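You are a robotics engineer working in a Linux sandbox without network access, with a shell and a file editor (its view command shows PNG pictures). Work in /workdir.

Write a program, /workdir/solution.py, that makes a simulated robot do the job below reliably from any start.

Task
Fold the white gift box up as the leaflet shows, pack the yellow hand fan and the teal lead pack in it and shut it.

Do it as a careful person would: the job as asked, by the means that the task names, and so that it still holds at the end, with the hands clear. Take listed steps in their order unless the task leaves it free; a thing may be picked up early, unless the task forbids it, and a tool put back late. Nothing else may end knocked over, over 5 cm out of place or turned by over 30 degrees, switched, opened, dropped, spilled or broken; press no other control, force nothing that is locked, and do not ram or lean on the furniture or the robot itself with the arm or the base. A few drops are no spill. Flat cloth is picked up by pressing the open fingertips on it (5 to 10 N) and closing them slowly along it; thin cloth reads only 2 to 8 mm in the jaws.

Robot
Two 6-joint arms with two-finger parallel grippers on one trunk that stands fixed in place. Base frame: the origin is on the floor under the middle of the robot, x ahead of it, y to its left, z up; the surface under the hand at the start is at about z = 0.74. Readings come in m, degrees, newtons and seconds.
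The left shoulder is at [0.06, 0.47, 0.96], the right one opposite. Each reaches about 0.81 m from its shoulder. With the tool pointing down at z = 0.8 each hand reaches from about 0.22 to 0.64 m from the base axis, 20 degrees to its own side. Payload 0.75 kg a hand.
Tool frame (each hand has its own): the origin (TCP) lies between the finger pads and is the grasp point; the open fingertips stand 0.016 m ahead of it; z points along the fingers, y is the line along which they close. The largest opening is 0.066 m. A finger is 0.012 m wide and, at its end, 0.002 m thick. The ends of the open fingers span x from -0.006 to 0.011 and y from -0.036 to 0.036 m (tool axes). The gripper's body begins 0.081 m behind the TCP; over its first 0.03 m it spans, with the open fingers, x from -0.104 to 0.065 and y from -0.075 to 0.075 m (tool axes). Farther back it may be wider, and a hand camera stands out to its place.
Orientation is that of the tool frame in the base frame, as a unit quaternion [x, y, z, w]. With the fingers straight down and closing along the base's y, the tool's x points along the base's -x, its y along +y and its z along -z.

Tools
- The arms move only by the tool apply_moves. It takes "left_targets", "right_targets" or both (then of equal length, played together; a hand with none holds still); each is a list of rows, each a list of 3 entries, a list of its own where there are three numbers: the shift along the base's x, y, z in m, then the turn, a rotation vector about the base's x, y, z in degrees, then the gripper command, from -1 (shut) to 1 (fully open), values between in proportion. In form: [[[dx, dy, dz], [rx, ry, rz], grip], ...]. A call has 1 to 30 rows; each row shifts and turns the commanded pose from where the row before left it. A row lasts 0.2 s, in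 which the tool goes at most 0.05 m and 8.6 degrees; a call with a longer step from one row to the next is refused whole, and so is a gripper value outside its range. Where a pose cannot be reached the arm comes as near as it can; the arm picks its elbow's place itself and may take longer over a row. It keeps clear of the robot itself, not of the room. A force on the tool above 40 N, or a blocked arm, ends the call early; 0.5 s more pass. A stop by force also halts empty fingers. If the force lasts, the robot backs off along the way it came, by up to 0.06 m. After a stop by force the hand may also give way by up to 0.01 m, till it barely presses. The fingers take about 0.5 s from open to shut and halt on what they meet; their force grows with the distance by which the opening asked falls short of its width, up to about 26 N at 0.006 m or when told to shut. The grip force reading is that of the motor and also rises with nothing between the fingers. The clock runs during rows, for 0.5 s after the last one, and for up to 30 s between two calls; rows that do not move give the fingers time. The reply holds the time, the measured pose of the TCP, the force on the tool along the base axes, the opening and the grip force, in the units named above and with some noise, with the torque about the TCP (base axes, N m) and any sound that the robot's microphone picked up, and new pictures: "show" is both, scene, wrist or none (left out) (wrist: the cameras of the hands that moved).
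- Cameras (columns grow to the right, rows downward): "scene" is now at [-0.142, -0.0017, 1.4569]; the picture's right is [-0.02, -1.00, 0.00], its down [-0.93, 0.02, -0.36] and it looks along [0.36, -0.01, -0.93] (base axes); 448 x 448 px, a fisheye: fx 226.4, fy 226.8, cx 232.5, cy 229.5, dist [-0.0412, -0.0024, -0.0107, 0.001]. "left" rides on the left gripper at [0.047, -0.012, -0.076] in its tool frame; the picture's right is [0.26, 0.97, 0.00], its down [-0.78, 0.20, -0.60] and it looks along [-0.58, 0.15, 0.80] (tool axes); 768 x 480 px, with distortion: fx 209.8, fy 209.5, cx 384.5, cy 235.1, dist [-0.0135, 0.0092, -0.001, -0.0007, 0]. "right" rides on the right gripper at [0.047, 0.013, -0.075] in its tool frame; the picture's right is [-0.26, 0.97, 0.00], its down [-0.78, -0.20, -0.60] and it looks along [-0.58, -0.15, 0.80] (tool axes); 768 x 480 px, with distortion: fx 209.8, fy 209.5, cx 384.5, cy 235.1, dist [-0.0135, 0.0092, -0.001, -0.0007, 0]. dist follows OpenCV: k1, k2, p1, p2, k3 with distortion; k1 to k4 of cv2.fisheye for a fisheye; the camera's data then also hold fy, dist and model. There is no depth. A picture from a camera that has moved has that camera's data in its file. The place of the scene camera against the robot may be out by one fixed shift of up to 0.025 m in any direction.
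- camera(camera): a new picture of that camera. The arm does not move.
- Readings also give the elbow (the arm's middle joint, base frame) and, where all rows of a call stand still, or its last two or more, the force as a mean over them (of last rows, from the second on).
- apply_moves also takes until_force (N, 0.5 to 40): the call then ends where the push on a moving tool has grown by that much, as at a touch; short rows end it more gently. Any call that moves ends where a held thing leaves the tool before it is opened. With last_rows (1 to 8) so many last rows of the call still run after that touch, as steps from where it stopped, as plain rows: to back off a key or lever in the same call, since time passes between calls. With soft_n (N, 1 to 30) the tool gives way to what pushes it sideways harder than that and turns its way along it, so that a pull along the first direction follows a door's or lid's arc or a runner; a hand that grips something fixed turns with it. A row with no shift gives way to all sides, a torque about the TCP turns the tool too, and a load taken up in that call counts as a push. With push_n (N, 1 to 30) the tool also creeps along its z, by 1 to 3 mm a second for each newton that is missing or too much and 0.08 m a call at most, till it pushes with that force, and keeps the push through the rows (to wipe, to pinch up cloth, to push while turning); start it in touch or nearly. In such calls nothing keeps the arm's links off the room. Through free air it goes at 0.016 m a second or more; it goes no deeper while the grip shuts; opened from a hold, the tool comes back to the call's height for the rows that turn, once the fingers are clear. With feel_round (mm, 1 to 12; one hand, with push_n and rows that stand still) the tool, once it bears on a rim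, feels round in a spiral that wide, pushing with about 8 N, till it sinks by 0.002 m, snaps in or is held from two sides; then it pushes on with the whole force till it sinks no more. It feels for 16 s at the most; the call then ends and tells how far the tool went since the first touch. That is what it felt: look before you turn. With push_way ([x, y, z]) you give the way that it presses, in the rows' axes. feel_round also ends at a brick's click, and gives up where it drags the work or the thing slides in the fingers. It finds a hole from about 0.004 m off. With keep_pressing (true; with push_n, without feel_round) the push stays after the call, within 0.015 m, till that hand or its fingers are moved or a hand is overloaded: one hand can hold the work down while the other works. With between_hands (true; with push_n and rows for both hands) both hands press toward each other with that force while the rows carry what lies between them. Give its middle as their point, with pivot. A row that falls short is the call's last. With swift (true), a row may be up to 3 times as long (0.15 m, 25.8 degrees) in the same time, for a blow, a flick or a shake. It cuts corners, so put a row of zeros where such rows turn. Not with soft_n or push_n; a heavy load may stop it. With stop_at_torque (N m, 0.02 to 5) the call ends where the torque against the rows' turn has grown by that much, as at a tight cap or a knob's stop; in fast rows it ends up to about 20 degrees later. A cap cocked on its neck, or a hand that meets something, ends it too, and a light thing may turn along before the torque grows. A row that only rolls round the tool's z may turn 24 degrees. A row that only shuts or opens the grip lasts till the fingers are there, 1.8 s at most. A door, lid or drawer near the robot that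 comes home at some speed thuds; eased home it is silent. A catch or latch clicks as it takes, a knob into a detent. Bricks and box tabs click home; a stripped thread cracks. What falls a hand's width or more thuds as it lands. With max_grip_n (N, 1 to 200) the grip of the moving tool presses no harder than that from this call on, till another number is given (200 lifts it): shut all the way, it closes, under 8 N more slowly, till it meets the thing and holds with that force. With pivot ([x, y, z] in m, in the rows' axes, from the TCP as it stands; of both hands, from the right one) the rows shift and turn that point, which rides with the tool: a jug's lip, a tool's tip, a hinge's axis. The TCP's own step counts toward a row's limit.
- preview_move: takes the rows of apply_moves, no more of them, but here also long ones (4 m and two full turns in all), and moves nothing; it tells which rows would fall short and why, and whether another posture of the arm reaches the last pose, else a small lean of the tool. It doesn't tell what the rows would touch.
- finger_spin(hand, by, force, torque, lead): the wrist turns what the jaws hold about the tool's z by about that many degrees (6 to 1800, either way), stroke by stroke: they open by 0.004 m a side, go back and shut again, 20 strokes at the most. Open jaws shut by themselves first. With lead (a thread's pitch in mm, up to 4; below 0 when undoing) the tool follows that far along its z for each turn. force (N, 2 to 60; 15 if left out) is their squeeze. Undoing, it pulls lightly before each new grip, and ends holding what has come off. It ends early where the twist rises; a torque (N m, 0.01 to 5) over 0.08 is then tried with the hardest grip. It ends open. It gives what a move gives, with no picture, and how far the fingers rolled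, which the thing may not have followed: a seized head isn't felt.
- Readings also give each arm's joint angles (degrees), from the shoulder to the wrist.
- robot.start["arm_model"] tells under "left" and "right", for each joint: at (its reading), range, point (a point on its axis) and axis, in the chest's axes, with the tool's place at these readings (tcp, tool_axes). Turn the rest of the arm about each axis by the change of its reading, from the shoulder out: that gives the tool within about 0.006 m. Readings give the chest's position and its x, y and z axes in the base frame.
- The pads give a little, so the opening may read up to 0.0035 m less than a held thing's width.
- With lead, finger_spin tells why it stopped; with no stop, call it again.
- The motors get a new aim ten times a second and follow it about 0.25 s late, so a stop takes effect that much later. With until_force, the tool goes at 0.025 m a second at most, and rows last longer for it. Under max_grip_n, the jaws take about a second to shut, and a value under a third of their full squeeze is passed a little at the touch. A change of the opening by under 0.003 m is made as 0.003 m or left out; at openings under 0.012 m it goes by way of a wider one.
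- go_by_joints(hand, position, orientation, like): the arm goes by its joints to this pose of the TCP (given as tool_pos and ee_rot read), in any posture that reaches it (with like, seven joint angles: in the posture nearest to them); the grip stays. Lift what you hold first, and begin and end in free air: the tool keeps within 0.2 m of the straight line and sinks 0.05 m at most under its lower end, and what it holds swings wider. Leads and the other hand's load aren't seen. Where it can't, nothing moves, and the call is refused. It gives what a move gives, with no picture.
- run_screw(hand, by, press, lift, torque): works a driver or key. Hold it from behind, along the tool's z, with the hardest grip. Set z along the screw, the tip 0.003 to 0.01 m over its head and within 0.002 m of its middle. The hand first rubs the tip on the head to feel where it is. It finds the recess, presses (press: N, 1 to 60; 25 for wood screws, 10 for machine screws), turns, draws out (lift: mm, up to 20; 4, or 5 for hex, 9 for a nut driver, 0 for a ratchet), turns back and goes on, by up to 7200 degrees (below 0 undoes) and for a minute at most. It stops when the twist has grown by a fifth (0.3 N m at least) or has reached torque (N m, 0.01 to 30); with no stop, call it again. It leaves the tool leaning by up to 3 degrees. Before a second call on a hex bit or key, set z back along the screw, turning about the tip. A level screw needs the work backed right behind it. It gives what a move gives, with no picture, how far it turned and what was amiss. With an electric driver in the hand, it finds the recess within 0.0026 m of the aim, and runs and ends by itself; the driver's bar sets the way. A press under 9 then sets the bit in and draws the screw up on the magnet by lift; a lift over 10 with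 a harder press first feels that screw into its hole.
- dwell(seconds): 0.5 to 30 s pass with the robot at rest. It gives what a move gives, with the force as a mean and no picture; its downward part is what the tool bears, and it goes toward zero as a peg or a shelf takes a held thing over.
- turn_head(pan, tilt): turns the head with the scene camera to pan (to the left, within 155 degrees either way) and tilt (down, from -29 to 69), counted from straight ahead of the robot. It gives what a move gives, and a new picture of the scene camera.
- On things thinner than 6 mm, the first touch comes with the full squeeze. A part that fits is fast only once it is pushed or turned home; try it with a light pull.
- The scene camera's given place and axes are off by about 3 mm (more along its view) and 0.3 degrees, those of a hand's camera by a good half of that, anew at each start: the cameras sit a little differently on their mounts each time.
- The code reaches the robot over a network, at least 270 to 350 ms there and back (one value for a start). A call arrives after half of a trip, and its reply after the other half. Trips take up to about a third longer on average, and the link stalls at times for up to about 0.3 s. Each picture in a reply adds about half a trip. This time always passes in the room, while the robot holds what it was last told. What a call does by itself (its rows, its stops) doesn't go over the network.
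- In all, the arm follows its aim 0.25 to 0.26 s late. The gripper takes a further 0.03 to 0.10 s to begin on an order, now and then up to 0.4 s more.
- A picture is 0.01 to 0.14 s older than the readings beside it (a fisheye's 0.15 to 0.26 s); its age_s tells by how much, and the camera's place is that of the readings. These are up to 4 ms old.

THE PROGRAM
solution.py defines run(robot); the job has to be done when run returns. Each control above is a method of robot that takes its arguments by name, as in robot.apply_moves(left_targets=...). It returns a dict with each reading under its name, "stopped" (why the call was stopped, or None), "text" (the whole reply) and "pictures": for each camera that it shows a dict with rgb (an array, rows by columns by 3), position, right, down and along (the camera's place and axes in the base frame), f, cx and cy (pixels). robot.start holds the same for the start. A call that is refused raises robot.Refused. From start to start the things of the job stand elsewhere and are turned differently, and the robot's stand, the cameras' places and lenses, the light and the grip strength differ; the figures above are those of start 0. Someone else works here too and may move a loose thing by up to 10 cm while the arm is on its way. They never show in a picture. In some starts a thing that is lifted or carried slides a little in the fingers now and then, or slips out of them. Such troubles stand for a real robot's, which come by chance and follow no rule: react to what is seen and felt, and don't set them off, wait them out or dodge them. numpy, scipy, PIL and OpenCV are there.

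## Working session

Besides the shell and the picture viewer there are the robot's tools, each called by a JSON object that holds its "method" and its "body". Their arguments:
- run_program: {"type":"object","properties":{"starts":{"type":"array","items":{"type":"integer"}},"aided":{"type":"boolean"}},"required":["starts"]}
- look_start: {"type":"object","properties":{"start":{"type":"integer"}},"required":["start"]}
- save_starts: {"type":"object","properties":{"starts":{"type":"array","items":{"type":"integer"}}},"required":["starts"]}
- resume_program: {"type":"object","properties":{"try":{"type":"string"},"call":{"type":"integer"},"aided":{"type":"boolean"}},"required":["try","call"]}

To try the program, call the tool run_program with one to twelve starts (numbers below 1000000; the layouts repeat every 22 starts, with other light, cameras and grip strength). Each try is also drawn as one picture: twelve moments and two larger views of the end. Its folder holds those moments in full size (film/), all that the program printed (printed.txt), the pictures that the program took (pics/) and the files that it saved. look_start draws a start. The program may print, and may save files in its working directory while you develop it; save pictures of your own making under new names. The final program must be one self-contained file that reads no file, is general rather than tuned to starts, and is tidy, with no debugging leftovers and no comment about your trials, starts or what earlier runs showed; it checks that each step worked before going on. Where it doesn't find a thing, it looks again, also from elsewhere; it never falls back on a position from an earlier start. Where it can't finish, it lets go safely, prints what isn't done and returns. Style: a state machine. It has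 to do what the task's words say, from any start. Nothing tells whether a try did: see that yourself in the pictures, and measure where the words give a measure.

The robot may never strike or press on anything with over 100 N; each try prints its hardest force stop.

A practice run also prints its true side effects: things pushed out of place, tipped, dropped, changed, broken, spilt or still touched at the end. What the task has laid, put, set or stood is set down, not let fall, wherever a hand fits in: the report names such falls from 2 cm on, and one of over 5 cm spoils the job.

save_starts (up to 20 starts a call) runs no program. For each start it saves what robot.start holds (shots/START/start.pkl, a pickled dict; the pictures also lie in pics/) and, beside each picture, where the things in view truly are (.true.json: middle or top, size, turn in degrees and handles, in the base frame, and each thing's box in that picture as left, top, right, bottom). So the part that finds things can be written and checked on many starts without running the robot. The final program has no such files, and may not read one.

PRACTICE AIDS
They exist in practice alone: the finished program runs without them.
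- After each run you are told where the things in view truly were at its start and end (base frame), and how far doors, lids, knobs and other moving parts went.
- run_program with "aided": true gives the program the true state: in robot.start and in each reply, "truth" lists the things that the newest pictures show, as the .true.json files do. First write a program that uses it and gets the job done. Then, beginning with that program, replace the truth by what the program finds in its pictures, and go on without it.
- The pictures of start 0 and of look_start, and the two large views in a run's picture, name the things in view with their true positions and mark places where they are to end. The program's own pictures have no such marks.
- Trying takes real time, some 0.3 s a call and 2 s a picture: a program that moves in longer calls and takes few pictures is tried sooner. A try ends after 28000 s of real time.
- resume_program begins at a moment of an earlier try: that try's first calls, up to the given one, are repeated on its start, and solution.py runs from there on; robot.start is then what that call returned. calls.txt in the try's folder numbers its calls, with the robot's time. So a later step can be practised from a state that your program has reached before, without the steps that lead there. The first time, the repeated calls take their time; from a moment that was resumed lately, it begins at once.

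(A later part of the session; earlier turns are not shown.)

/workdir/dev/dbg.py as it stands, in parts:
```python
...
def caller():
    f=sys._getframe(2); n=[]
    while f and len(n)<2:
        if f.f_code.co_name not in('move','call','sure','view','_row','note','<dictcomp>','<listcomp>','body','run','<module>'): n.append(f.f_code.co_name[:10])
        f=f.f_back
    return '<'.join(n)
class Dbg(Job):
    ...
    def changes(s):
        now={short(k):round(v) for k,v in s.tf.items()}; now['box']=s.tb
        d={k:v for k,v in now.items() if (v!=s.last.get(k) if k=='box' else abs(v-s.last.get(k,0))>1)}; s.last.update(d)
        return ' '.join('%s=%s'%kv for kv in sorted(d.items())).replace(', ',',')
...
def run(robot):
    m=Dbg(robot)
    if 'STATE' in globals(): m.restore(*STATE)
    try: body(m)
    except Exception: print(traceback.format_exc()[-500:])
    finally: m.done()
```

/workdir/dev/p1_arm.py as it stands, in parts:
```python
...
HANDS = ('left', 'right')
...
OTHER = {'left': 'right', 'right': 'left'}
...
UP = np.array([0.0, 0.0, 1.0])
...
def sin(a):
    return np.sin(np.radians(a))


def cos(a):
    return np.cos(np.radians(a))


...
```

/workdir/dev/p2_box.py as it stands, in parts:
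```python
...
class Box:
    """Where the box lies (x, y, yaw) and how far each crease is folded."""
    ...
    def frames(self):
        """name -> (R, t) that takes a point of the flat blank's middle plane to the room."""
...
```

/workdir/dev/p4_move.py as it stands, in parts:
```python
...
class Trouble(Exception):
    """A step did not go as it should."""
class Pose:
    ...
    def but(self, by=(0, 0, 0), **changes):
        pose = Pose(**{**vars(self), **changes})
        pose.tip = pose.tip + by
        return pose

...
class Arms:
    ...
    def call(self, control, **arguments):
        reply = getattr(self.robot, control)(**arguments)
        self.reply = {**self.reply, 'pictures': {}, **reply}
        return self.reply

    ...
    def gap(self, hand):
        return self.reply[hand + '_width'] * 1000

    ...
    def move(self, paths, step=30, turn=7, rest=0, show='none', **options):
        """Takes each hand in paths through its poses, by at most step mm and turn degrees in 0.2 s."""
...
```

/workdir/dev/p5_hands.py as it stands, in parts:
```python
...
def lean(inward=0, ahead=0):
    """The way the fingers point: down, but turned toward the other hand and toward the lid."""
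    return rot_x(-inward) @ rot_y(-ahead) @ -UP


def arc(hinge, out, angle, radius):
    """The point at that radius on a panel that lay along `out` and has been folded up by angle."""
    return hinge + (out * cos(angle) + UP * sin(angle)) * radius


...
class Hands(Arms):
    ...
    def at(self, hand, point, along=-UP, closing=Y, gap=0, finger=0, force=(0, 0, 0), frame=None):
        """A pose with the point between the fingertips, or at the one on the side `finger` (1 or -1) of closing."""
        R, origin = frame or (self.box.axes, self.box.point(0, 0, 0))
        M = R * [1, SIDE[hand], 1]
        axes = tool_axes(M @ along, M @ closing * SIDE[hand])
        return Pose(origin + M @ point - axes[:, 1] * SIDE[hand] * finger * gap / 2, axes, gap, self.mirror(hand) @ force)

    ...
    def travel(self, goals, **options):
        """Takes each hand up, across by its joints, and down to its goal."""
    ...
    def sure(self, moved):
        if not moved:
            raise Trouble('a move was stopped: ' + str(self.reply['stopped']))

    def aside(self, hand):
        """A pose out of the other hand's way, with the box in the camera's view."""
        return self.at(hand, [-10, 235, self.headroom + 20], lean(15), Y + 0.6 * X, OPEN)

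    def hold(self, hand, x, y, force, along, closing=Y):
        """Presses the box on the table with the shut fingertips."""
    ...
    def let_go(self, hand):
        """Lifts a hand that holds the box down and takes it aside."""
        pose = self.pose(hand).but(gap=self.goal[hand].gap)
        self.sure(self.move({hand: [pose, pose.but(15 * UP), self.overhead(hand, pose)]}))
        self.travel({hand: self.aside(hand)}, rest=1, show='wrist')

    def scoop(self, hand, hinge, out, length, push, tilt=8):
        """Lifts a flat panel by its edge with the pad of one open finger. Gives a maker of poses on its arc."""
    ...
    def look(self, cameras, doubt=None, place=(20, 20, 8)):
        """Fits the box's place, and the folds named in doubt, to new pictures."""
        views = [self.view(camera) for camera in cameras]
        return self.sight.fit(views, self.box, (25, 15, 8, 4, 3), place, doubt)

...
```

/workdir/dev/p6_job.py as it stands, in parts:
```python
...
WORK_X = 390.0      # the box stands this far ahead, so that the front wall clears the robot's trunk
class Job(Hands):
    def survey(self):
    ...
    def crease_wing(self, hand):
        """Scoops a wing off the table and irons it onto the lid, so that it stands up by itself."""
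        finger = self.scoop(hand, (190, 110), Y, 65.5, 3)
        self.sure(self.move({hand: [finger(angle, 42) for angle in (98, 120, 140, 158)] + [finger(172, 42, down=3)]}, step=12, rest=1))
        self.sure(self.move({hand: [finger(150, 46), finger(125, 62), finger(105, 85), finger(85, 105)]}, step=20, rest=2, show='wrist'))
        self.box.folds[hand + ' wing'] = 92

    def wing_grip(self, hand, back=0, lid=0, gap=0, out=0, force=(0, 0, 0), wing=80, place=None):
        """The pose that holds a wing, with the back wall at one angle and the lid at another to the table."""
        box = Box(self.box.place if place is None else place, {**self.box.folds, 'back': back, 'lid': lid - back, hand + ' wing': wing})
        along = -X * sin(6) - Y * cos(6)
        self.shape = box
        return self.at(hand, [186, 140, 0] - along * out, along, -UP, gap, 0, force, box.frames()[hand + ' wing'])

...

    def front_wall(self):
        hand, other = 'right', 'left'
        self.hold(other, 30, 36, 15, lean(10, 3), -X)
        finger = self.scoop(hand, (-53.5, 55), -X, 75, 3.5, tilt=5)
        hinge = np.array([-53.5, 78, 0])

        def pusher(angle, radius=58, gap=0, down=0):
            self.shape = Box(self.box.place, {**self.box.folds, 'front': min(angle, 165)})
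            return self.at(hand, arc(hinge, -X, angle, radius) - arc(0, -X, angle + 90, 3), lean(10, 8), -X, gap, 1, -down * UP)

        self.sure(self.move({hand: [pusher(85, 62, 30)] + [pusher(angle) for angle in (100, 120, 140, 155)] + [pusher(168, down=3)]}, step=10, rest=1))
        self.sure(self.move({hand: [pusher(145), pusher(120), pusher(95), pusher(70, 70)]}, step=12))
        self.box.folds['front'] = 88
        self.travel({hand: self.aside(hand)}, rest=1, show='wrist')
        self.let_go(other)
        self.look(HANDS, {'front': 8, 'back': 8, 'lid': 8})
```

{"method": "run_program", "body": {"starts": [0,4,14], "aided": true}}

```text
start 0: the program ran to its end; ended at 156 s after 59 calls; force stops 1, the hardest at 40 N; side effects: gift box is still touched; gift box front is still touched; picture: runs/022_start0/film.png
truly, at the start (base frame, m): white gift box middle [0.365, -0.142, 0.741], turned -119.0 degrees; yellow hand fan middle [0.522, 0.285, 0.774], turned -55.0 degrees; white gift box inside top [0.369, -0.144, 0.742], turned -119.0 degrees; teal lead pack middle [0.353, -0.448, 0.751], turned 29.0 degrees; white gift box right outer wall middle [0.289, -0.278, 0.741], turned to -0.0 degrees (shut 90.0, open 0.0); white gift box right back ear middle [0.374, -0.307, 0.741], turned to 0.0 degrees (shut 90.0, open 0.0); white gift box right wall top middle [0.269, -0.312, 0.741], turned to 0.0 degrees (shut 90.0, open 0.0); white gift box back wall middle [0.445, -0.187, 0.741], turned to -0.0 degrees (shut 90.0, open 0.0); white gift box left front ear middle [0.356, 0.024, 0.741], turned to -0.0 degrees (shut 90.0, open 0.0); white gift box right front ear middle [0.219, -0.22, 0.741], turned to -0.0 degrees (shut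 90.0, open 0.0); white gift box front wall middle [0.286, -0.097, 0.741], turned to -0.0 degrees (shut 90.0, open 0.0); white gift box right inner wall middle [0.25, -0.347, 0.741], turned to 0.0 degrees (shut 90.0, open 0.0); white gift box right lid wing middle [0.455, -0.351, 0.741], turned to 0.0 degrees (shut 90.0, open 0.0); white gift box lid middle [0.523, -0.231, 0.741], turned to -0.0 degrees (shut 90.0, open 0.0); white gift box left outer wall middle [0.442, -0.006, 0.741], turned to -0.0 degrees (shut 90.0, open 0.0); white gift box left wall top middle [0.462, 0.029, 0.741], turned to 0.0 degrees (shut 90.0, open 0.0)
truly, at the end (base frame, m): white gift box middle [0.444, 0.038, 0.741], turned -106.0 degrees; yellow hand fan middle [0.517, 0.289, 0.778], turned -58.0 degrees; white gift box inside top [0.448, 0.037, 0.742], turned -106.0 degrees; teal lead pack middle [0.353, -0.448, 0.751], turned 29.0 degrees; white gift box front wall middle [0.401, 0.05, 0.777], turned to 104.3 degrees (shut 90.0, open 0.0); white gift box right front ear middle [0.362, -0.084, 0.776], turned to 1.2 degrees (shut 90.0, open 0.0); white gift box back wall middle [0.527, 0.013, 0.759], turned to 28.4 degrees (shut 90.0, open 0.0); white gift box left front ear middle [0.44, 0.184, 0.776], turned to 0.2 degrees (shut 90.0, open 0.0); white gift box right outer wall middle [0.4, -0.112, 0.741], turned to 0.0 degrees (shut 90.0, open 0.0); white gift box left outer wall middle [0.488, 0.187, 0.741], turned to 0.1 degrees (shut 90.0, open 0.0); white gift box left back ear middle [0.565, 0.148, 0.758], turned to 0.1 degrees (shut 90.0, open 0.0); white gift box right wall top middle [0.389, -0.15, 0.741], turned to 0.1 degrees (shut 90.0, open 0.0); white gift box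 right back ear middle [0.486, -0.12, 0.758], turned to 1.1 degrees (shut 90.0, open 0.0); white gift box left wall top middle [0.499, 0.226, 0.741], turned to -0.1 degrees (shut 90.0, open 0.0); white gift box right lid wing middle [0.524, -0.11, 0.835], turned to 71.2 degrees (shut 90.0, open 0.0); white gift box lid middle [0.581, -0.002, 0.824], turned to 35.7 degrees (shut 90.0, open 0.0)
truly, parts that move: white gift box right outer wall turns from 90 (shut) to 0 (open) degrees: -0 at the start, -0.1 to 1.3 on the way, 0 at the end; white gift box right back ear turns from 90 (shut) to 0 (open) degrees: 0 at the start, 0 to 1.2 on the way, 1.1 at the end; white gift box right wall top turns from 90 (shut) to 0 (open) degrees: 0 at the start, 0 to 0.1 on the way, 0.1 at the end; white gift box back wall turns from 90 (shut) to 0 (open) degrees: -0 at the start, -0.1 to 70.9 on the way, 28.4 at the end; white gift box left front ear turns from 90 (shut) to 0 (open) degrees: -0 at the start, -0 to 0.3 on the way, 0.2 at the end; white gift box right front ear turns from 90 (shut) to 0 (open) degrees: -0 at the start, -0 to 1.3 on the way, 1.2 at the end; white gift box front wall turns from 90 (shut) to 0 (open) degrees: -0 at the start, -0 to 104.3 on the way, 104.3 at the end; white gift box right inner wall turns from 90 (shut) to 0 (open) degrees: 0 at the start, 0 to 0 on the way, 0 at the end
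e[-1 -2  3] | 
#30 wings<_run_code r e[-3  1 -3] w0.9 | box=(279,-3,0.0,0) rw=80
#32 hold<back_wall l e[-1 -1 -2] | 
#33 back_wall<_run_code r e[-4 -1 -5] w0.9 | back=36 box=(279,-2,0.0,0) lid=5
#34 let_go<back_wall l e[-2  0 -3] | back=33 box=(280,-2,0.0,1) lid=8
#35 travel<let_go | box=(280,-1,0.0,2)
#36 carry<back_wall r e[-5  0 -4] w0.9 | back=30 box=(353,0,-1.0,2)
  look 38 t97 [359.  -1.  -0.] err [ 0.1 -1.9  1.1] 127 back=32/30(1) lid=-47/9(16)
#39 travel<hold | box=(355,1,-1.0,3) front=2
#40 hold<back_wall l e[-1  1 -1] | back=33 box=(355,0,0.0,1)
#41 back_wall<_run_code r e[-10  -5  -2] w1.5 | back=59 box=(355,1,-1.0,0) lid=-7 rw=83
#42 back_wall<_run_code r e[-3 -5  5] w2.0 | back=71
#43 back_wall<_run_code r e[13 -4 22] w3.2 | back=68 lid=6
#44 back_wall<_run_code r e[ 3 -7  8] w4.7 | back=46 lid=57 rw=88
#45 back_wall<_run_code r e[ 4 -9  7] w4.4 | back=30 flap=-13 lid=82 rw=90
#46 back_wall<_run_code r e[-13  -5  -8] w2.5 | back=21 flap=-1 lid=45 rw=86
#47 let_go<back_wall l e[-3  0 -2] | back=25 box=(411,38,-20.0,0) lid=39 rw=68
#48 travel<let_go | box=(414,40,-20.0,0)
#49 carry<back_wall r e[-4 -1 -3] w1.0 | box=(446,36,-17.0,1) lo=-2 rw=71
#50 back_wall<_run_code r e[ 0 -2  1] w1.0 | back=29 box=(443,37,-17.0,1) lid=36
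#51 back_wall<_run_code r e[-3 -2 -4] | box=(443,37,-17.0,0) lo=0
  look 52 t134 [423.  44. -11.] err [-24.7   5.7   6.8] 51 back=74/29(0) lid=-99/36(0) lw=92/11(0) rw=83/71(6) lbe=-24/0(3) rbe=-22/1(0)
#54 hold<front_wall l e[-2  0 -1] | 
#56 scoop<front_wall r e[-3  1 -2] | 
#57 scoop<front_wall r e[18  7  0] | box=(444,37,-17.0,0)
  . edge [-56.8   7.3  -1.3]
#58 scoop<front_wall r e[-1  4 -9] | front=62
  !! 59 stopped in row 11 (right hand): the force on the tool passed its limit at 40 N (the readings are from after the stop); the commanded pose is now the measured one []
#59 front_wall<_run_code r e[0 0 0] w4.2 | box=(444,38,-16.0,0) front=104
sher(168, down=3)]}, step=10, rest=1))
    ~~~~~~~~~^^^^^^^^^^^^^^^^^^^^^^^^^^^^^^^^^^^^^^^^^^^^^^^^^^^^^^^^^^^^^^^^^^^^^^^^^^^^^^^^^^^^^^^^^^^^^^^^^^^^^^^^^^^^^^^^^^^^^^^^^^^^^^^^^^^^^^
  File "solution.py", line 680, in sure
    raise Trouble('a move was stopped: ' + str(self.reply['stopped']))
<run_path>.Trouble: a move was stopped: stopped in row 11 (right hand): the force on the tool passed its limit at 40 N (the readings are from after the stop); the commanded pose is now the measured one

real 211 (444, 38, -16.0, 0) back=28 flap=-1 front=104 lw=11 lid=36 rbe=1 rfe=1 rw=71

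start 4: the program ran to its end; ended at 173 s after 64 calls; force stops 0; side effects: none; picture: runs/022_start4/film.png
truly, at the start (base frame, m): white gift box middle [0.338, -0.105, 0.741], turned -60.0 degrees; yellow hand fan middle [0.51, 0.328, 0.774], turned 47.0 degrees; white gift box inside top [0.342, -0.103, 0.742], turned -60.0 degrees; teal lead pack middle [0.312, -0.442, 0.751], turned -11.0 degrees; white gift box left back ear middle [0.345, 0.06, 0.741], turned to 0.0 degrees (shut 90.0, open 0.0); white gift box left lid wing middle [0.425, 0.105, 0.741], turned to 0.0 degrees (shut 90.0, open 0.0); white gift box left outer wall middle [0.26, 0.029, 0.741], turned to -0.0 degrees (shut 90.0, open 0.0); white gift box left wall top middle [0.24, 0.064, 0.741], turned to 0.0 degrees (shut 90.0, open 0.0); white gift box back wall middle [0.417, -0.059, 0.741], turned to -0.0 degrees (shut 90.0, open 0.0); white gift box left inner wall middle [0.22, 0.098, 0.741], turned to 0.0 degrees (shut 90.0, open 0.0); white gift box lid middle [0.495, -0.014, 0.741], turned to -0.0 degrees (shut 90.0, open 0.0); white gift box right inner wall middle [0.457, -0.308, 0.741], turned to 0.0 degrees (shut 90.0, open 0.0); white gift box right wall top middle [0.437, -0.274, 0.741], turned to 0.0 degrees (shut 90.0, open 0.0); white gift box right outer wall middle [0.417, -0.24, 0.741], turned to -0.0 degrees (shut 90.0, open 0.0); white gift box right front ear middle [0.332, -0.271, 0.741], turned to -0.0 degrees (shut 90.0, open 0.0); white gift box tuck flap middle [0.569, 0.03, 0.741], turned to -0.0 degrees (shut 90.0, open 0.0)
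truly, at the end (base frame, m): white gift box middle [0.45, -0.048, 0.741], turned -70.0 degrees; yellow hand fan middle [0.51, 0.328, 0.774], turned 47.0 degrees; white gift box inside top [0.454, -0.047, 0.742], turned -70.0 degrees; teal lead pack middle [0.312, -0.442, 0.751], turned -11.0 degrees; white gift box left lid wing middle [0.525, 0.107, 0.829], turned to 70.8 degrees (shut 90.0, open 0.0); white gift box left inner wall middle [0.369, 0.173, 0.741], turned to 0.0 degrees (shut 90.0, open 0.0); white gift box right front ear middle [0.414, -0.21, 0.742], turned to 0.5 degrees (shut 90.0, open 0.0); white gift box left wall top middle [0.383, 0.136, 0.741], turned to 0.0 degrees (shut 90.0, open 0.0); white gift box left back ear middle [0.483, 0.113, 0.756], turned to 1.2 degrees (shut 90.0, open 0.0); white gift box right wall top middle [0.517, -0.232, 0.741], turned to 0.3 degrees (shut 90.0, open 0.0); white gift box right inner wall middle [0.53, -0.269, 0.742], turned to 0.3 degrees (shut 90.0, open 0.0); white gift box right outer wall middle [0.503, -0.195, 0.741], turned to 0.1 degrees (shut 90.0, open 0.0); white gift box left outer wall middle [0.396, 0.099, 0.741], turned to 0.1 degrees (shut 90.0, open 0.0); white gift box left front ear middle [0.318, 0.053, 0.742], turned to 1.2 degrees (shut 90.0, open 0.0); white gift box right back ear middle [0.579, -0.15, 0.755], turned to 0.1 degrees (shut 90.0, open 0.0); white gift box right lid wing middle [0.631, -0.129, 0.819], turned to 10.3 degrees (shut 90.0, open 0.0)
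truly, parts that move: white gift box left back ear turns from 90 (shut) to 0 (open) degrees: 0 at the start, 0 to 1.2 on the way, 1.2 at the end; white gift box left lid wing turns from 90 (shut) to 0 (open) degrees: 0 at the start, 0 to 172 on the way, 70.8 at the end; white gift box left outer wall turns from 90 (shut) to 0 (open) degrees: -0 at the start, -0 to 0.2 on the way, 0.1 at the end; white gift box left wall top turns from 90 (shut) to 0 (open) degrees: 0 at the start, 0 to 0 on the way, 0 at the end; white gift box back wall turns from 90 (shut) to 0 (open) degrees: -0 at the start, -0.1 to 67.9 on the way, 23.2 at the end; white gift box left inner wall turns from 90 (shut) to 0 (open) degrees: 0 at the start, 0 to 0 on the way, 0 at the end; white gift box lid turns from 90 (shut) to 0 (open) degrees: -0 at the start, -3.4 to 85.9 on the way, 38.3 at the end; white gift box right inner wall turns from 90 (shut) to 0 (open) degrees: 0 at the start, 0 to 0.4 on the way, 0.3 at the end
w1.1 | lw=86
#19 let_go<wings r e[-3  0 -2] | 
#20 travel<let_go | lw=88
#21 carry<wings l e[-2  1  0] w1.1 | box=(284,-5,0.0,0) lw=80
#22 travel<wings | box=(285,-4,0.0,0)
  look 22 t60 [285.  -3.   1.] err [-2.7 -1.6 -0.2] 189 
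#23 wings<_run_code l e[ 0  5 -1] w1.8 | box=(286,-3,1.0,0) lw=66
#24 travel<scoop | box=(286,-2,1.0,0)
#25 scoop<crease_win r e[0 1 1] | box=(285,-1,1.0,0)
#26 scoop<crease_win r e[ -7 -12   3] | box=(286,9,-1.0,0) lw=70
  . edge [-7.5 53.   2. ]
#27 scoop<crease_win r e[-6  1 -5] | box=(285,10,-1.0,0) rw=10
#28 crease_win<wings r e[-1  3 -5] | 
#29 crease_win<wings r e[1 0 3] | 
#30 wings<_run_code l e[1 2 0] w1.1 | box=(285,-3,0.0,0) lw=80
#31 travel<hold | box=(285,-4,0.0,0)
#32 hold<back_wall r e[ 1 -1  1] | 
#33 back_wall<_run_code l e[-4 -1 -1] w1.1 | back=35 box=(285,-5,0.0,0) lid=8
#34 let_go<back_wall r e[-2  0 -1] | back=33 box=(287,-5,1.0,1)
#35 travel<let_go | box=(288,-6,1.0,1)
#36 carry<back_wall l e[-2  0 -2] w1.1 | box=(363,-6,1.0,1) lid=10
  look 38 t96 [364.  -3.   2.] err [-2.6  0.5 -0.4] 119 back=35/32(0) lid=-0/10(0)
#39 travel<hold | box=(365,-6,1.0,1)
#40 hold<back_wall r e[-1  2  2] | 
#41 back_wall<_run_code l e[-9 -4  0] w1.6 | back=56 box=(365,-6,1.0,0) lid=-3 lw=84
#42 back_wall<_run_code l e[-2 -3  7] w2.2 | back=68
#43 back_wall<_run_code l e[ 5 -3  9] w4.0 | back=56 lid=32
#44 back_wall<_run_code l e[ 3 -6  7] w4.5 | back=44 lid=62 lw=88
#45 back_wall<_run_code l e[ 4 -7  7] w4.0 | back=28 flap=-16 lid=86 lw=90
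#46 back_wall<_run_code l e[-8 -3 -5] w2.4 | back=18 flap=-3 lid=45 lw=86
#47 let_go<back_wall r e[ 0  1 -1] | back=20 box=(405,-40,17.0,1) lid=42 lw=72
#48 travel<let_go | box=(408,-42,17.0,0)
#49 carry<back_wall l e[-1  0 -3] w1.1 | back=22 box=(453,-46,19.0,1) lid=40 lw=68
#50 back_wall<_run_code l e[1 0 1] w1.1 | box=(450,-48,20.0,0) lid=38
#51 back_wall<_run_code l e[-1  0 -2] | lw=71
  look 52 t134 [421. -21.   3.] err [-31.5  24.5 -17.9] 25 back=77/23(0) lid=-99/38(1) lw=92/71(1) rw=92/10(0) lbe=-30/1(7) rbe=-22/0(0)
#54 hold<front_wall l e[-2  1 -1] | 
#56 scoop<front_wall r e[0 1 1] | 
#57 scoop<front_wall r e[12  6  3] | 
  . edge [-63.3   6.8   1.7]
#58 scoop<front_wall r e[ 1  7 -7] | 
#59 front_wall<_run_code r e[-3  4 -6] | 
#60 front_wall<_run_code r e[ 1  2 -1] | 
#62 let_go<front_wall l e[-1  0  1] | 
  look 64 t172 [420. -23.   3.] err [-32.7  22.7 -17.5] 18 front=88/1(0) back=70/23(0) lid=-92/38(1)
real 223 (450, -48, 20.0, 0) back=23 flap=-3 lbe=1 lfe=1 lw=71 lid=38 rw=10

start 14: the program ran to its end; ended at 171 s after 64 calls; force stops 0; side effects: none; picture: runs/022_start14/film.png
truly, at the start (base frame, m): white gift box middle [0.254, 0.022, 0.741], turned -85.0 degrees; yellow hand fan middle [0.25, 0.371, 0.774], turned 147.0 degrees; white gift box inside top [0.258, 0.022, 0.742], turned -85.0 degrees; teal lead pack middle [0.374, -0.389, 0.751], turned -11.0 degrees; white gift box left lid wing middle [0.422, 0.175, 0.741], turned to 0.0 degrees (shut 90.0, open 0.0); white gift box left back ear middle [0.331, 0.169, 0.741], turned to 0.0 degrees (shut 90.0, open 0.0); white gift box right back ear middle [0.355, -0.11, 0.741], turned to 0.0 degrees (shut 90.0, open 0.0); white gift box right lid wing middle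 [0.446, -0.1, 0.741], turned to 0.0 degrees (shut 90.0, open 0.0); white gift box right wall top middle [0.271, -0.173, 0.741], turned to 0.0 degrees (shut 90.0, open 0.0); white gift box right inner wall middle [0.275, -0.213, 0.741], turned to 0.0 degrees (shut 90.0, open 0.0); white gift box right outer wall middle [0.268, -0.134, 0.741], turned to -0.0 degrees (shut 90.0, open 0.0); white gift box lid middle [0.434, 0.037, 0.741], turned to -0.0 degrees (shut 90.0, open 0.0); white gift box left outer wall middle [0.24, 0.177, 0.741], turned to -0.0 degrees (shut 90.0, open 0.0); white gift box left inner wall middle [0.233, 0.256, 0.741], turned to 0.0 degrees (shut 90.0, open 0.0); white gift box back wall middle [0.345, 0.03, 0.741], turned to -0.0 degrees (shut 90.0, open 0.0); white gift box tuck flap middle [0.521, 0.045, 0.741], turned to -0.0 degrees (shut 90.0, open 0.0)
truly, at the end (base frame, m): white gift box middle [0.451, -0.041, 0.741], turned -70.0 degrees; yellow hand fan middle [0.25, 0.371, 0.774], turned 147.0 degrees; white gift box inside top [0.455, -0.04, 0.742], turned -70.0 degrees; teal lead pack middle [0.374, -0.389, 0.751], turned -11.0 degrees; white gift box left lid wing middle [0.523, 0.113, 0.832], turned to 71.0 degrees (shut 90.0, open 0.0); white gift box left inner wall middle [0.369, 0.179, 0.741], turned to -0.0 degrees (shut 90.0, open 0.0); white gift box right front ear middle [0.417, -0.204, 0.742], turned to 0.2 degrees (shut 90.0, open 0.0); white gift box left wall top middle [0.383, 0.142, 0.741], turned to 0.1 degrees (shut 90.0, open 0.0); white gift box left back ear middle [0.483, 0.119, 0.757], turned to 1.2 degrees (shut 90.0, open 0.0); white gift box right wall top middle [0.52, -0.225, 0.741], turned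 to 0.2 degrees (shut 90.0, open 0.0); white gift box right outer wall middle [0.506, -0.188, 0.741], turned to 0.1 degrees (shut 90.0, open 0.0); white gift box right inner wall middle [0.534, -0.262, 0.742], turned to 0.2 degrees (shut 90.0, open 0.0); white gift box left outer wall middle [0.397, 0.105, 0.741], turned to 0.0 degrees (shut 90.0, open 0.0); white gift box right back ear middle [0.581, -0.142, 0.756], turned to 0.0 degrees (shut 90.0, open 0.0); white gift box right lid wing middle [0.632, -0.121, 0.822], turned to 8.1 degrees (shut 90.0, open 0.0); white gift box left front ear middle [0.319, 0.058, 0.742], turned to 1.2 degrees (shut 90.0, open 0.0)
truly, parts that move: white gift box left lid wing turns from 90 (shut) to 0 (open) degrees: 0 at the start, -0.1 to 172 on the way, 71 at the end; white gift box left back ear turns from 90 (shut) to 0 (open) degrees: 0 at the start, 0 to 1.3 on the way, 1.2 at the end; white gift box right back ear turns from 90 (shut) to 0 (open) degrees: 0 at the start, 0 to 0.1 on the way, 0 at the end; white gift box right lid wing turns from 90 (shut) to 0 (open) degrees: 0 at the start, 0 to 8.1 on the way, 8.1 at the end; white gift box right wall top turns from 90 (shut) to 0 (open) degrees: 0 at the start, 0 to 0.3 on the way, 0.2 at the end; white gift box right inner wall turns from 90 (shut) to 0 (open) degrees: 0 at the start, 0 to 0.3 on the way, 0.2 at the end; white gift box right outer wall turns from 90 (shut) to 0 (open) degrees: -0 at the start, -0.1 to 0.2 on the way, 0.1 at the end; white gift box lid turns from 90 (shut) to 0 (open) degrees: -0 at the start, -3.4 to 85.3 on the way, 38.1 at the end
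54,20,5.0,0) lw=86
#19 let_go<wings r e[-1 -1  0] | box=(254,21,5.0,0)
#21 carry<wings l e[ 0  1 -1] w1.0 | box=(283,3,0.0,0) lw=81
#22 travel<wings | box=(283,3,-1.0,0)
  look 22 t58 [284.   2.  -0.] err [-0.6 -0.5  0.6] 187 
#23 wings<_run_code l e[ 0  6 -2] w1.8 | box=(285,4,0.0,0) lw=66
#24 travel<scoop | box=(284,6,0.0,0)
#25 scoop<crease_win r e[-1  0 -1] | 
#26 scoop<crease_win r e[ -8 -13   0] | box=(285,19,-1.0,0) lw=70
  . edge [-8.4 52.7 -0.9]
#27 scoop<crease_win r e[-6 -3 -6] | box=(285,20,-1.0,0) rw=8
#28 crease_win<wings r e[-2  3 -5] | 
#29 crease_win<wings r e[-1 -3  0] | 
#30 wings<_run_code l e[ 0  1 -1] w1.0 | box=(283,4,-1.0,0) lw=80
#32 hold<back_wall r e[-1  1 -2] | 
#33 back_wall<_run_code l e[-4  0 -2] w1.1 | back=34 box=(284,4,-1.0,0) lid=9
#34 let_go<back_wall r e[ 2 -1 -1] | box=(287,3,0.0,1)
#36 carry<back_wall l e[-1  0  0] w1.0 | back=32 box=(365,-3,1.0,2)
  look 38 t94 [365.  -2.   2.] err [-1.8  1.   0.5] 114 back=32/32(0) lid=-0/10(0)
#39 travel<hold | box=(366,-4,1.0,2) front=2
#40 hold<back_wall r e[-1  0 -1] | box=(367,-4,1.0,1)
#41 back_wall<_run_code l e[-9 -4  0] w1.6 | back=56 box=(366,-4,1.0,0) lid=-3 lw=83
#42 back_wall<_run_code l e[-4 -4  7] w2.1 | back=68
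#43 back_wall<_run_code l e[ 8 -4 14] w3.8 | back=58 box=(366,-4,2.0,0) lid=27
#44 back_wall<_run_code l e[ 2 -7  8] w4.2 | back=43 lid=63 lw=88
#45 back_wall<_run_code l e[ 5 -8  9] w3.8 | back=28 flap=-16 lid=85 lw=90
#46 back_wall<_run_code l e[-10  -3  -5] w2.2 | back=20 flap=-4 lid=45 lw=86
#47 let_go<back_wall r e[ 1  0 -1] | box=(408,-35,18.0,0) lid=42 lw=71
#48 travel<let_go | box=(411,-36,18.0,0)
#49 carry<back_wall l e[-2  1 -1] w1.0 | back=24 box=(454,-40,19.0,1) lid=40 lw=69
#50 back_wall<_run_code l e[0 1 3] w1.0 | back=26 box=(452,-42,20.0,0) lid=38 lw=67
#51 back_wall<_run_code l e[-1  1 -1] | lw=71
  look 52 t132 [422. -18.   3.] err [-30.8  24.  -17.1] 24 back=80/25(0) lid=-102/38(1) lw=92/71(1) rw=92/8(0) lbe=-31/1(8) rbe=-22/0(0)
#54 hold<front_wall l e[-1  0 -2] | 
#56 scoop<front_wall r e[ 0  2 -1] | 
#57 scoop<front_wall r e[25 17  0] | 
  . edge [-50.1  16.9  -0.9]
#58 scoop<front_wall r e[ 3  6 -5] | 
#59 front_wall<_run_code r e[-3  3 -5] | 
#60 front_wall<_run_code r e[2 1 0] | 
#61 travel<front_wall | box=(451,-41,20.0,0)
#62 let_go<front_wall l e[ 0 -1  4] | 
  look 64 t170 [415. -28.  10.] err [-37.   13.5  -9.7] 22 front=86/1(3) back=82/25(0) lid=-99/38(1)
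real 223 (451, -41, 20.0, 0) back=25 flap=-3 lbe=1 lfe=1 lw=71 lid=38 rw=8
```

```bash
cd /workdir/dev; sed -n '1,22p' ../runs/022_start0/printed.txt | cut -c1-150; python3 - <<'E'
s=open('p6_job.py').read()
a=s.index("    def wing_grip"); b=s.index("    def front_wall")
s=s[:a]+'''    def wing_grip(self, hand, back=0, lid=0, wing=88, gap=0, out=0, force=(0, 0, 0), place=None):
        """The pose that holds a wing, with the back wall at one angle and the lid at another to the table."""
        box = Box(self.box.place if place is None else place, {**self.box.folds, 'back': back, 'lid': lid - back, hand + ' wing': wing})
        along = -X * sin(6) - Y * cos(6)
        self.shape = box
        return self.at(hand, [181, 135, 0] - along * out, along, -UP, gap, 0, force, box.frames()[hand + ' wing'])

    def pinch_wing(self, hand, back=0, lid=0):
        self.travel({hand: self.wing_grip(hand, back, lid, 88, 50, 55)})
        self.sure(self.move({hand: [self.wing_grip(hand, back, lid, 88, 50), self.wing_grip(hand, back, lid)]}, step=15, rest=3))
        if self.gap(hand) < 0.4:
            raise Trouble(f'the {hand} wing is not in the jaws')

    def release_wing(self, hand, back=0, lid=0):
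        self.sure(self.move({hand: [self.wing_grip(hand, back, lid, 88, 40), self.wing_grip(hand, back, lid, 88, 40, 45)]}, step=15))

    def carry(self, hand, place, back=0, lid=0):
        places = [self.box.place + (np.array(place) - self.box.place) * share for share in np.linspace(0, 1, 5)]
        self.sure(self.move({hand: [self.wing_grip(hand, back, lid, place=p) for p in places]}, step=10, turn=3, rest=1))
        self.box.place = places[-1]

    def wings(self):
        hand = 'left' if self.box.place[2] > 0 else 'right'
        other = self.far = OTHER[hand]
        self.travel({hand: self.aside(hand)})
        self.hold(other, 30, 10, 15, lean(28, 8))
        self.crease_wing(hand)
        self.pinch_wing(hand)
        self.let_go(other)
        self.carry(hand, [290, 0, 0])
        self.release_wing(hand)
        self.look([other])
        self.hold(hand, 35, 10, 15, lean(26, 4))
        self.crease_wing(other)

    def back_wall(self):
        hand, other = self.far, OTHER[self.far]

        def grip(back, lid, wing, bend=0, press=0):
            force = (UP * cos(back) - X * sin(back)) * bend - arc(0, X, back, press)
            return self.wing_grip(hand, back, lid, wing, force=force)

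        self.pinch_wing(hand)
        self.hold(other, -3, 25, 14, lean(20))
        for p in [grip(20, 20, 70, 1), grip(45, 42, 45, 1), grip(65, 45, 35, 1.5), grip(45, 5, 35), grip(45, -5, 40),
                  grip(70, 0, 50, 2, 2), grip(92, 5, 60, 2.5, 2), grip(112, 10, 70, 2.5, 2)]:
            self.sure(self.move({hand: p}, step=8, turn=4, rest=1, show='wrist'))
        self.let_go(other)
        for p in [grip(130, 12, 80, 2, 1), grip(150, 10, 88, 2.5), grip(166, 6, 88, 3), grip(166, 6, 135, 3), grip(166, 6, 95, 3)]:
            self.sure(self.move({hand: p}, step=8, turn=4, rest=1, show='wrist'))
        self.sure(self.move({hand: [grip(145, 5, 88, 1.8), grip(120, 3, 88, 1), grip(92, 0, 88)]}, step=10, rest=1))
        self.carry(hand, [WORK_X + 8, 0, 0], 92, 0)
        self.sure(self.move({hand: grip(100, 0, 88)}, step=10, rest=1))
        self.release_wing(hand, 100, 0)
        self.headroom = 175
        self.travel({hand: self.aside(hand) for hand in HANDS}, rest=1, show='wrist')
        self.box.folds.update({'back': 90, 'lid': -90, 'left back ear': -22, 'right back ear': -22})
        self.look(HANDS, {'back': 8, 'lid': 8, 'left wing': 8, 'right wing': 8, 'left back ear': 10, 'right back ear': 10})

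'''+s[b:]
open('p6_job.py','w').write(s)
s=open('dbg.py').read()
s=s.replace("'body','run','<module>')","'body','run','<module>','_run_code','_run_module_code','run_path')").replace("traceback.format_exc()[-500:]","traceback.format_exc().strip().split('\\n')[-1][:200],[f.name+':%d'%f.lineno for f in traceback.extract_tb(sys.exc_info()[2])][1:]")
open('dbg.py','w').write(s)
E
cat > b1.py <<'E'
def law(m):
    h='left'; m.travel({h:m.aside(h)}); m.hold('right',30,10,15,lean(28,8)); m.quiet=m.mute=True
    f=m.scoop(h,(190,110),Y,65.5,3); H=np.array([190,110,0.])
    def out(a):
        m.move({h:[f(a-25,48),f(a-50,60).but(10*UP),f(20,70).but(10*UP)]},step=12,rest=5,show='wrist'); return m.tf['left wing']
    def push(a,wait=0):
        m.move({h:[f(b,44) for b in np.linspace(25,a,6)]},step=12,rest=2,show='wrist'); top=m.tf['left wing']
        if wait: m.call('dwell',seconds=wait)
        print('max %.0f wait %d rest %.1f'%(top,wait,out(a)))
    print('scoop',m.tf['left wing'],out(85))
    for a,w in((95,0),(95,0),(95,0),(95,28),(70,0),(130,0),(130,0)): push(a,w)
    m.call('dwell',seconds=28); m.call('camera',camera='left'); print('after wait',m.tf['left wing'])
    def g(a,r): return m.at(h,arc(H,Y,a,r),lean(0),Y)
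    for a in(50,30,30,8):
        m.travel({h:g(125,50)}); m.move({h:[g(b,48) for b in np.linspace(110,a,6)]},step=12,rest=2,show='wrist'); low=m.tf['left wing']
        m.move({h:[g(a+30,48),g(110,50),g(110,90)]},step=12,rest=5,show='wrist'); print('min %.0f rest %.1f'%(low,m.tf['left wing']))
    m.travel({h:f(5,80).but(10*UP)}); m.move({h:f(10,50)})
    for a in(95,130): push(a)
def body(m):
    m.quiet=m.mute=True; m.survey()
    if m.tb[0]==312: return law(m)
    m.wings(); print(m.changes()); m.quiet=m.mute=False; m.back_wall(); m.front_wall()
E
cd ..; python3 dev/dry.py 4 wings,back_wall; ./mk p1_arm.py p2_box.py p3_see.py p4_move.py p5_hands.py p6_job.py dbg.py b1.py
```

```text
#4 survey<survey | box=(365,-142,-29.0,0)
box [ 370.1 -140.9  -29.5] gauge [ 5.1  1.1 -0.5]
#10 hold<wings l e[-2  1  1] | 
#12 scoop<crease_win r e[0 0 0] | 
#13 scoop<crease_win r e[0 0 0] | box=(365,-141,-29.0,0)
  . edge [-0.5 65.5 -0.1]
#14 scoop<crease_win r e[-1  0  1] | rw=75
#15 crease_win<wings r e[-2  2  1] | rw=172
#16 crease_win<wings r e[-1 -2 -1] | rw=91
#18 pinch_wing<wings r e[-2 -1 -3] w0.9 | rw=88
#19 let_go<wings l e[-2 -1  8] | 
#21 carry<wings r e[-3  1 -3] w0.9 | box=(280,-1,0.0,0) rw=80
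  look 22 t62 [284.  -1.   0.] err [-1.5 -1.1  0.7] 169 
#23 wings<_run_code r e[-1  4 -4] w1.5 | box=(282,-3,-1.0,0) rw=68
#24 travel<scoop | box=(283,-3,-1.0,0)
#25 scoop<crease_win l e[-3  4  0] | box=(282,-4,-1.0,0)
#26 scoop<crease_win l e[ -9 -12   1] | box=(283,-14,0.0,0) rw=70
  . edge [-9.7 53.4  0.3]
#27 scoop<crease_win l e[-8 -2 -6] | box=(283,-15,0.0,0) lw=11
#28 crease_win<wings l e[-3  4 -5] | 
#29 crease_win<wings l e[-1 -2  3] | 
#30 wings<_run_code r e[-3  1 -3] w0.9 | box=(279,-3,0.0,0) rw=80
4 (338, -105, 30)
  28 back_wall {lrail/back: 0.0, lrail/lid: 0.0, lrail/left back ear: 0.0, lrail/left wing: 0.0, rcam/right wing: 0.0}
  29 back_wall {right singular: 15, lrail/back: 0.0, lrail/lid: 0.0, lrail/left back ear: 0.0, lrail/left wing: 0.0}
  30 back_wall {lrail/back: 0.0, lrail/lid: 0.0, lrail/left back ear: 0.0, lrail/left wing: 0.0}
  31 back_wall {lrail/back: 0.0, lrail/lid: 0.0, lrail/left back ear: 0.0, lrail/left wing: 0.0}
  32 back_wall {lrail/back: 0.0, lrail/lid: 0.0, lrail/left back ear: 0.0, lrail/left wing: 0.0}
  33 back_wall {lrail/back: 0.0, lrail/lid: 0.0, lrail/left back ear: 0.0, lrail/left wing: 0.0}
  34 back_wall {lrail/back: 0.0, lrail/lid: 0.0, lrail/left back ear: 0.0, lrail/left wing: 0.0}
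  35 back_wall {lrail/back: 0.0, lrail/lid: 0.0, lrail/left back ear: 0.0, lrail/left wing: 0.0}
  41 back_wall {right LIMIT: ([ 63.,  70.,  33., -19., 117.,  65.])}
time 115
```

```bash
cd /workdir/dev; sed -i 's/self.hold(other, -3, 25, 14, lean(20))/self.hold(other, -6, 25, 14, lean(14))/; s/grip(112, 10, 70, 2.5, 2)/grip(106, 10, 70, 2.5, 2)/; s/grip(166, 6, 135, 3)/grip(166, 6, 130, 3)/' p6_job.py; cd ..;  ./mk p1_arm.py p2_box.py p3_see.py p4_move.py p5_hands.py p6_job.py dbg.py b1.py
```

```text
(no output)
```

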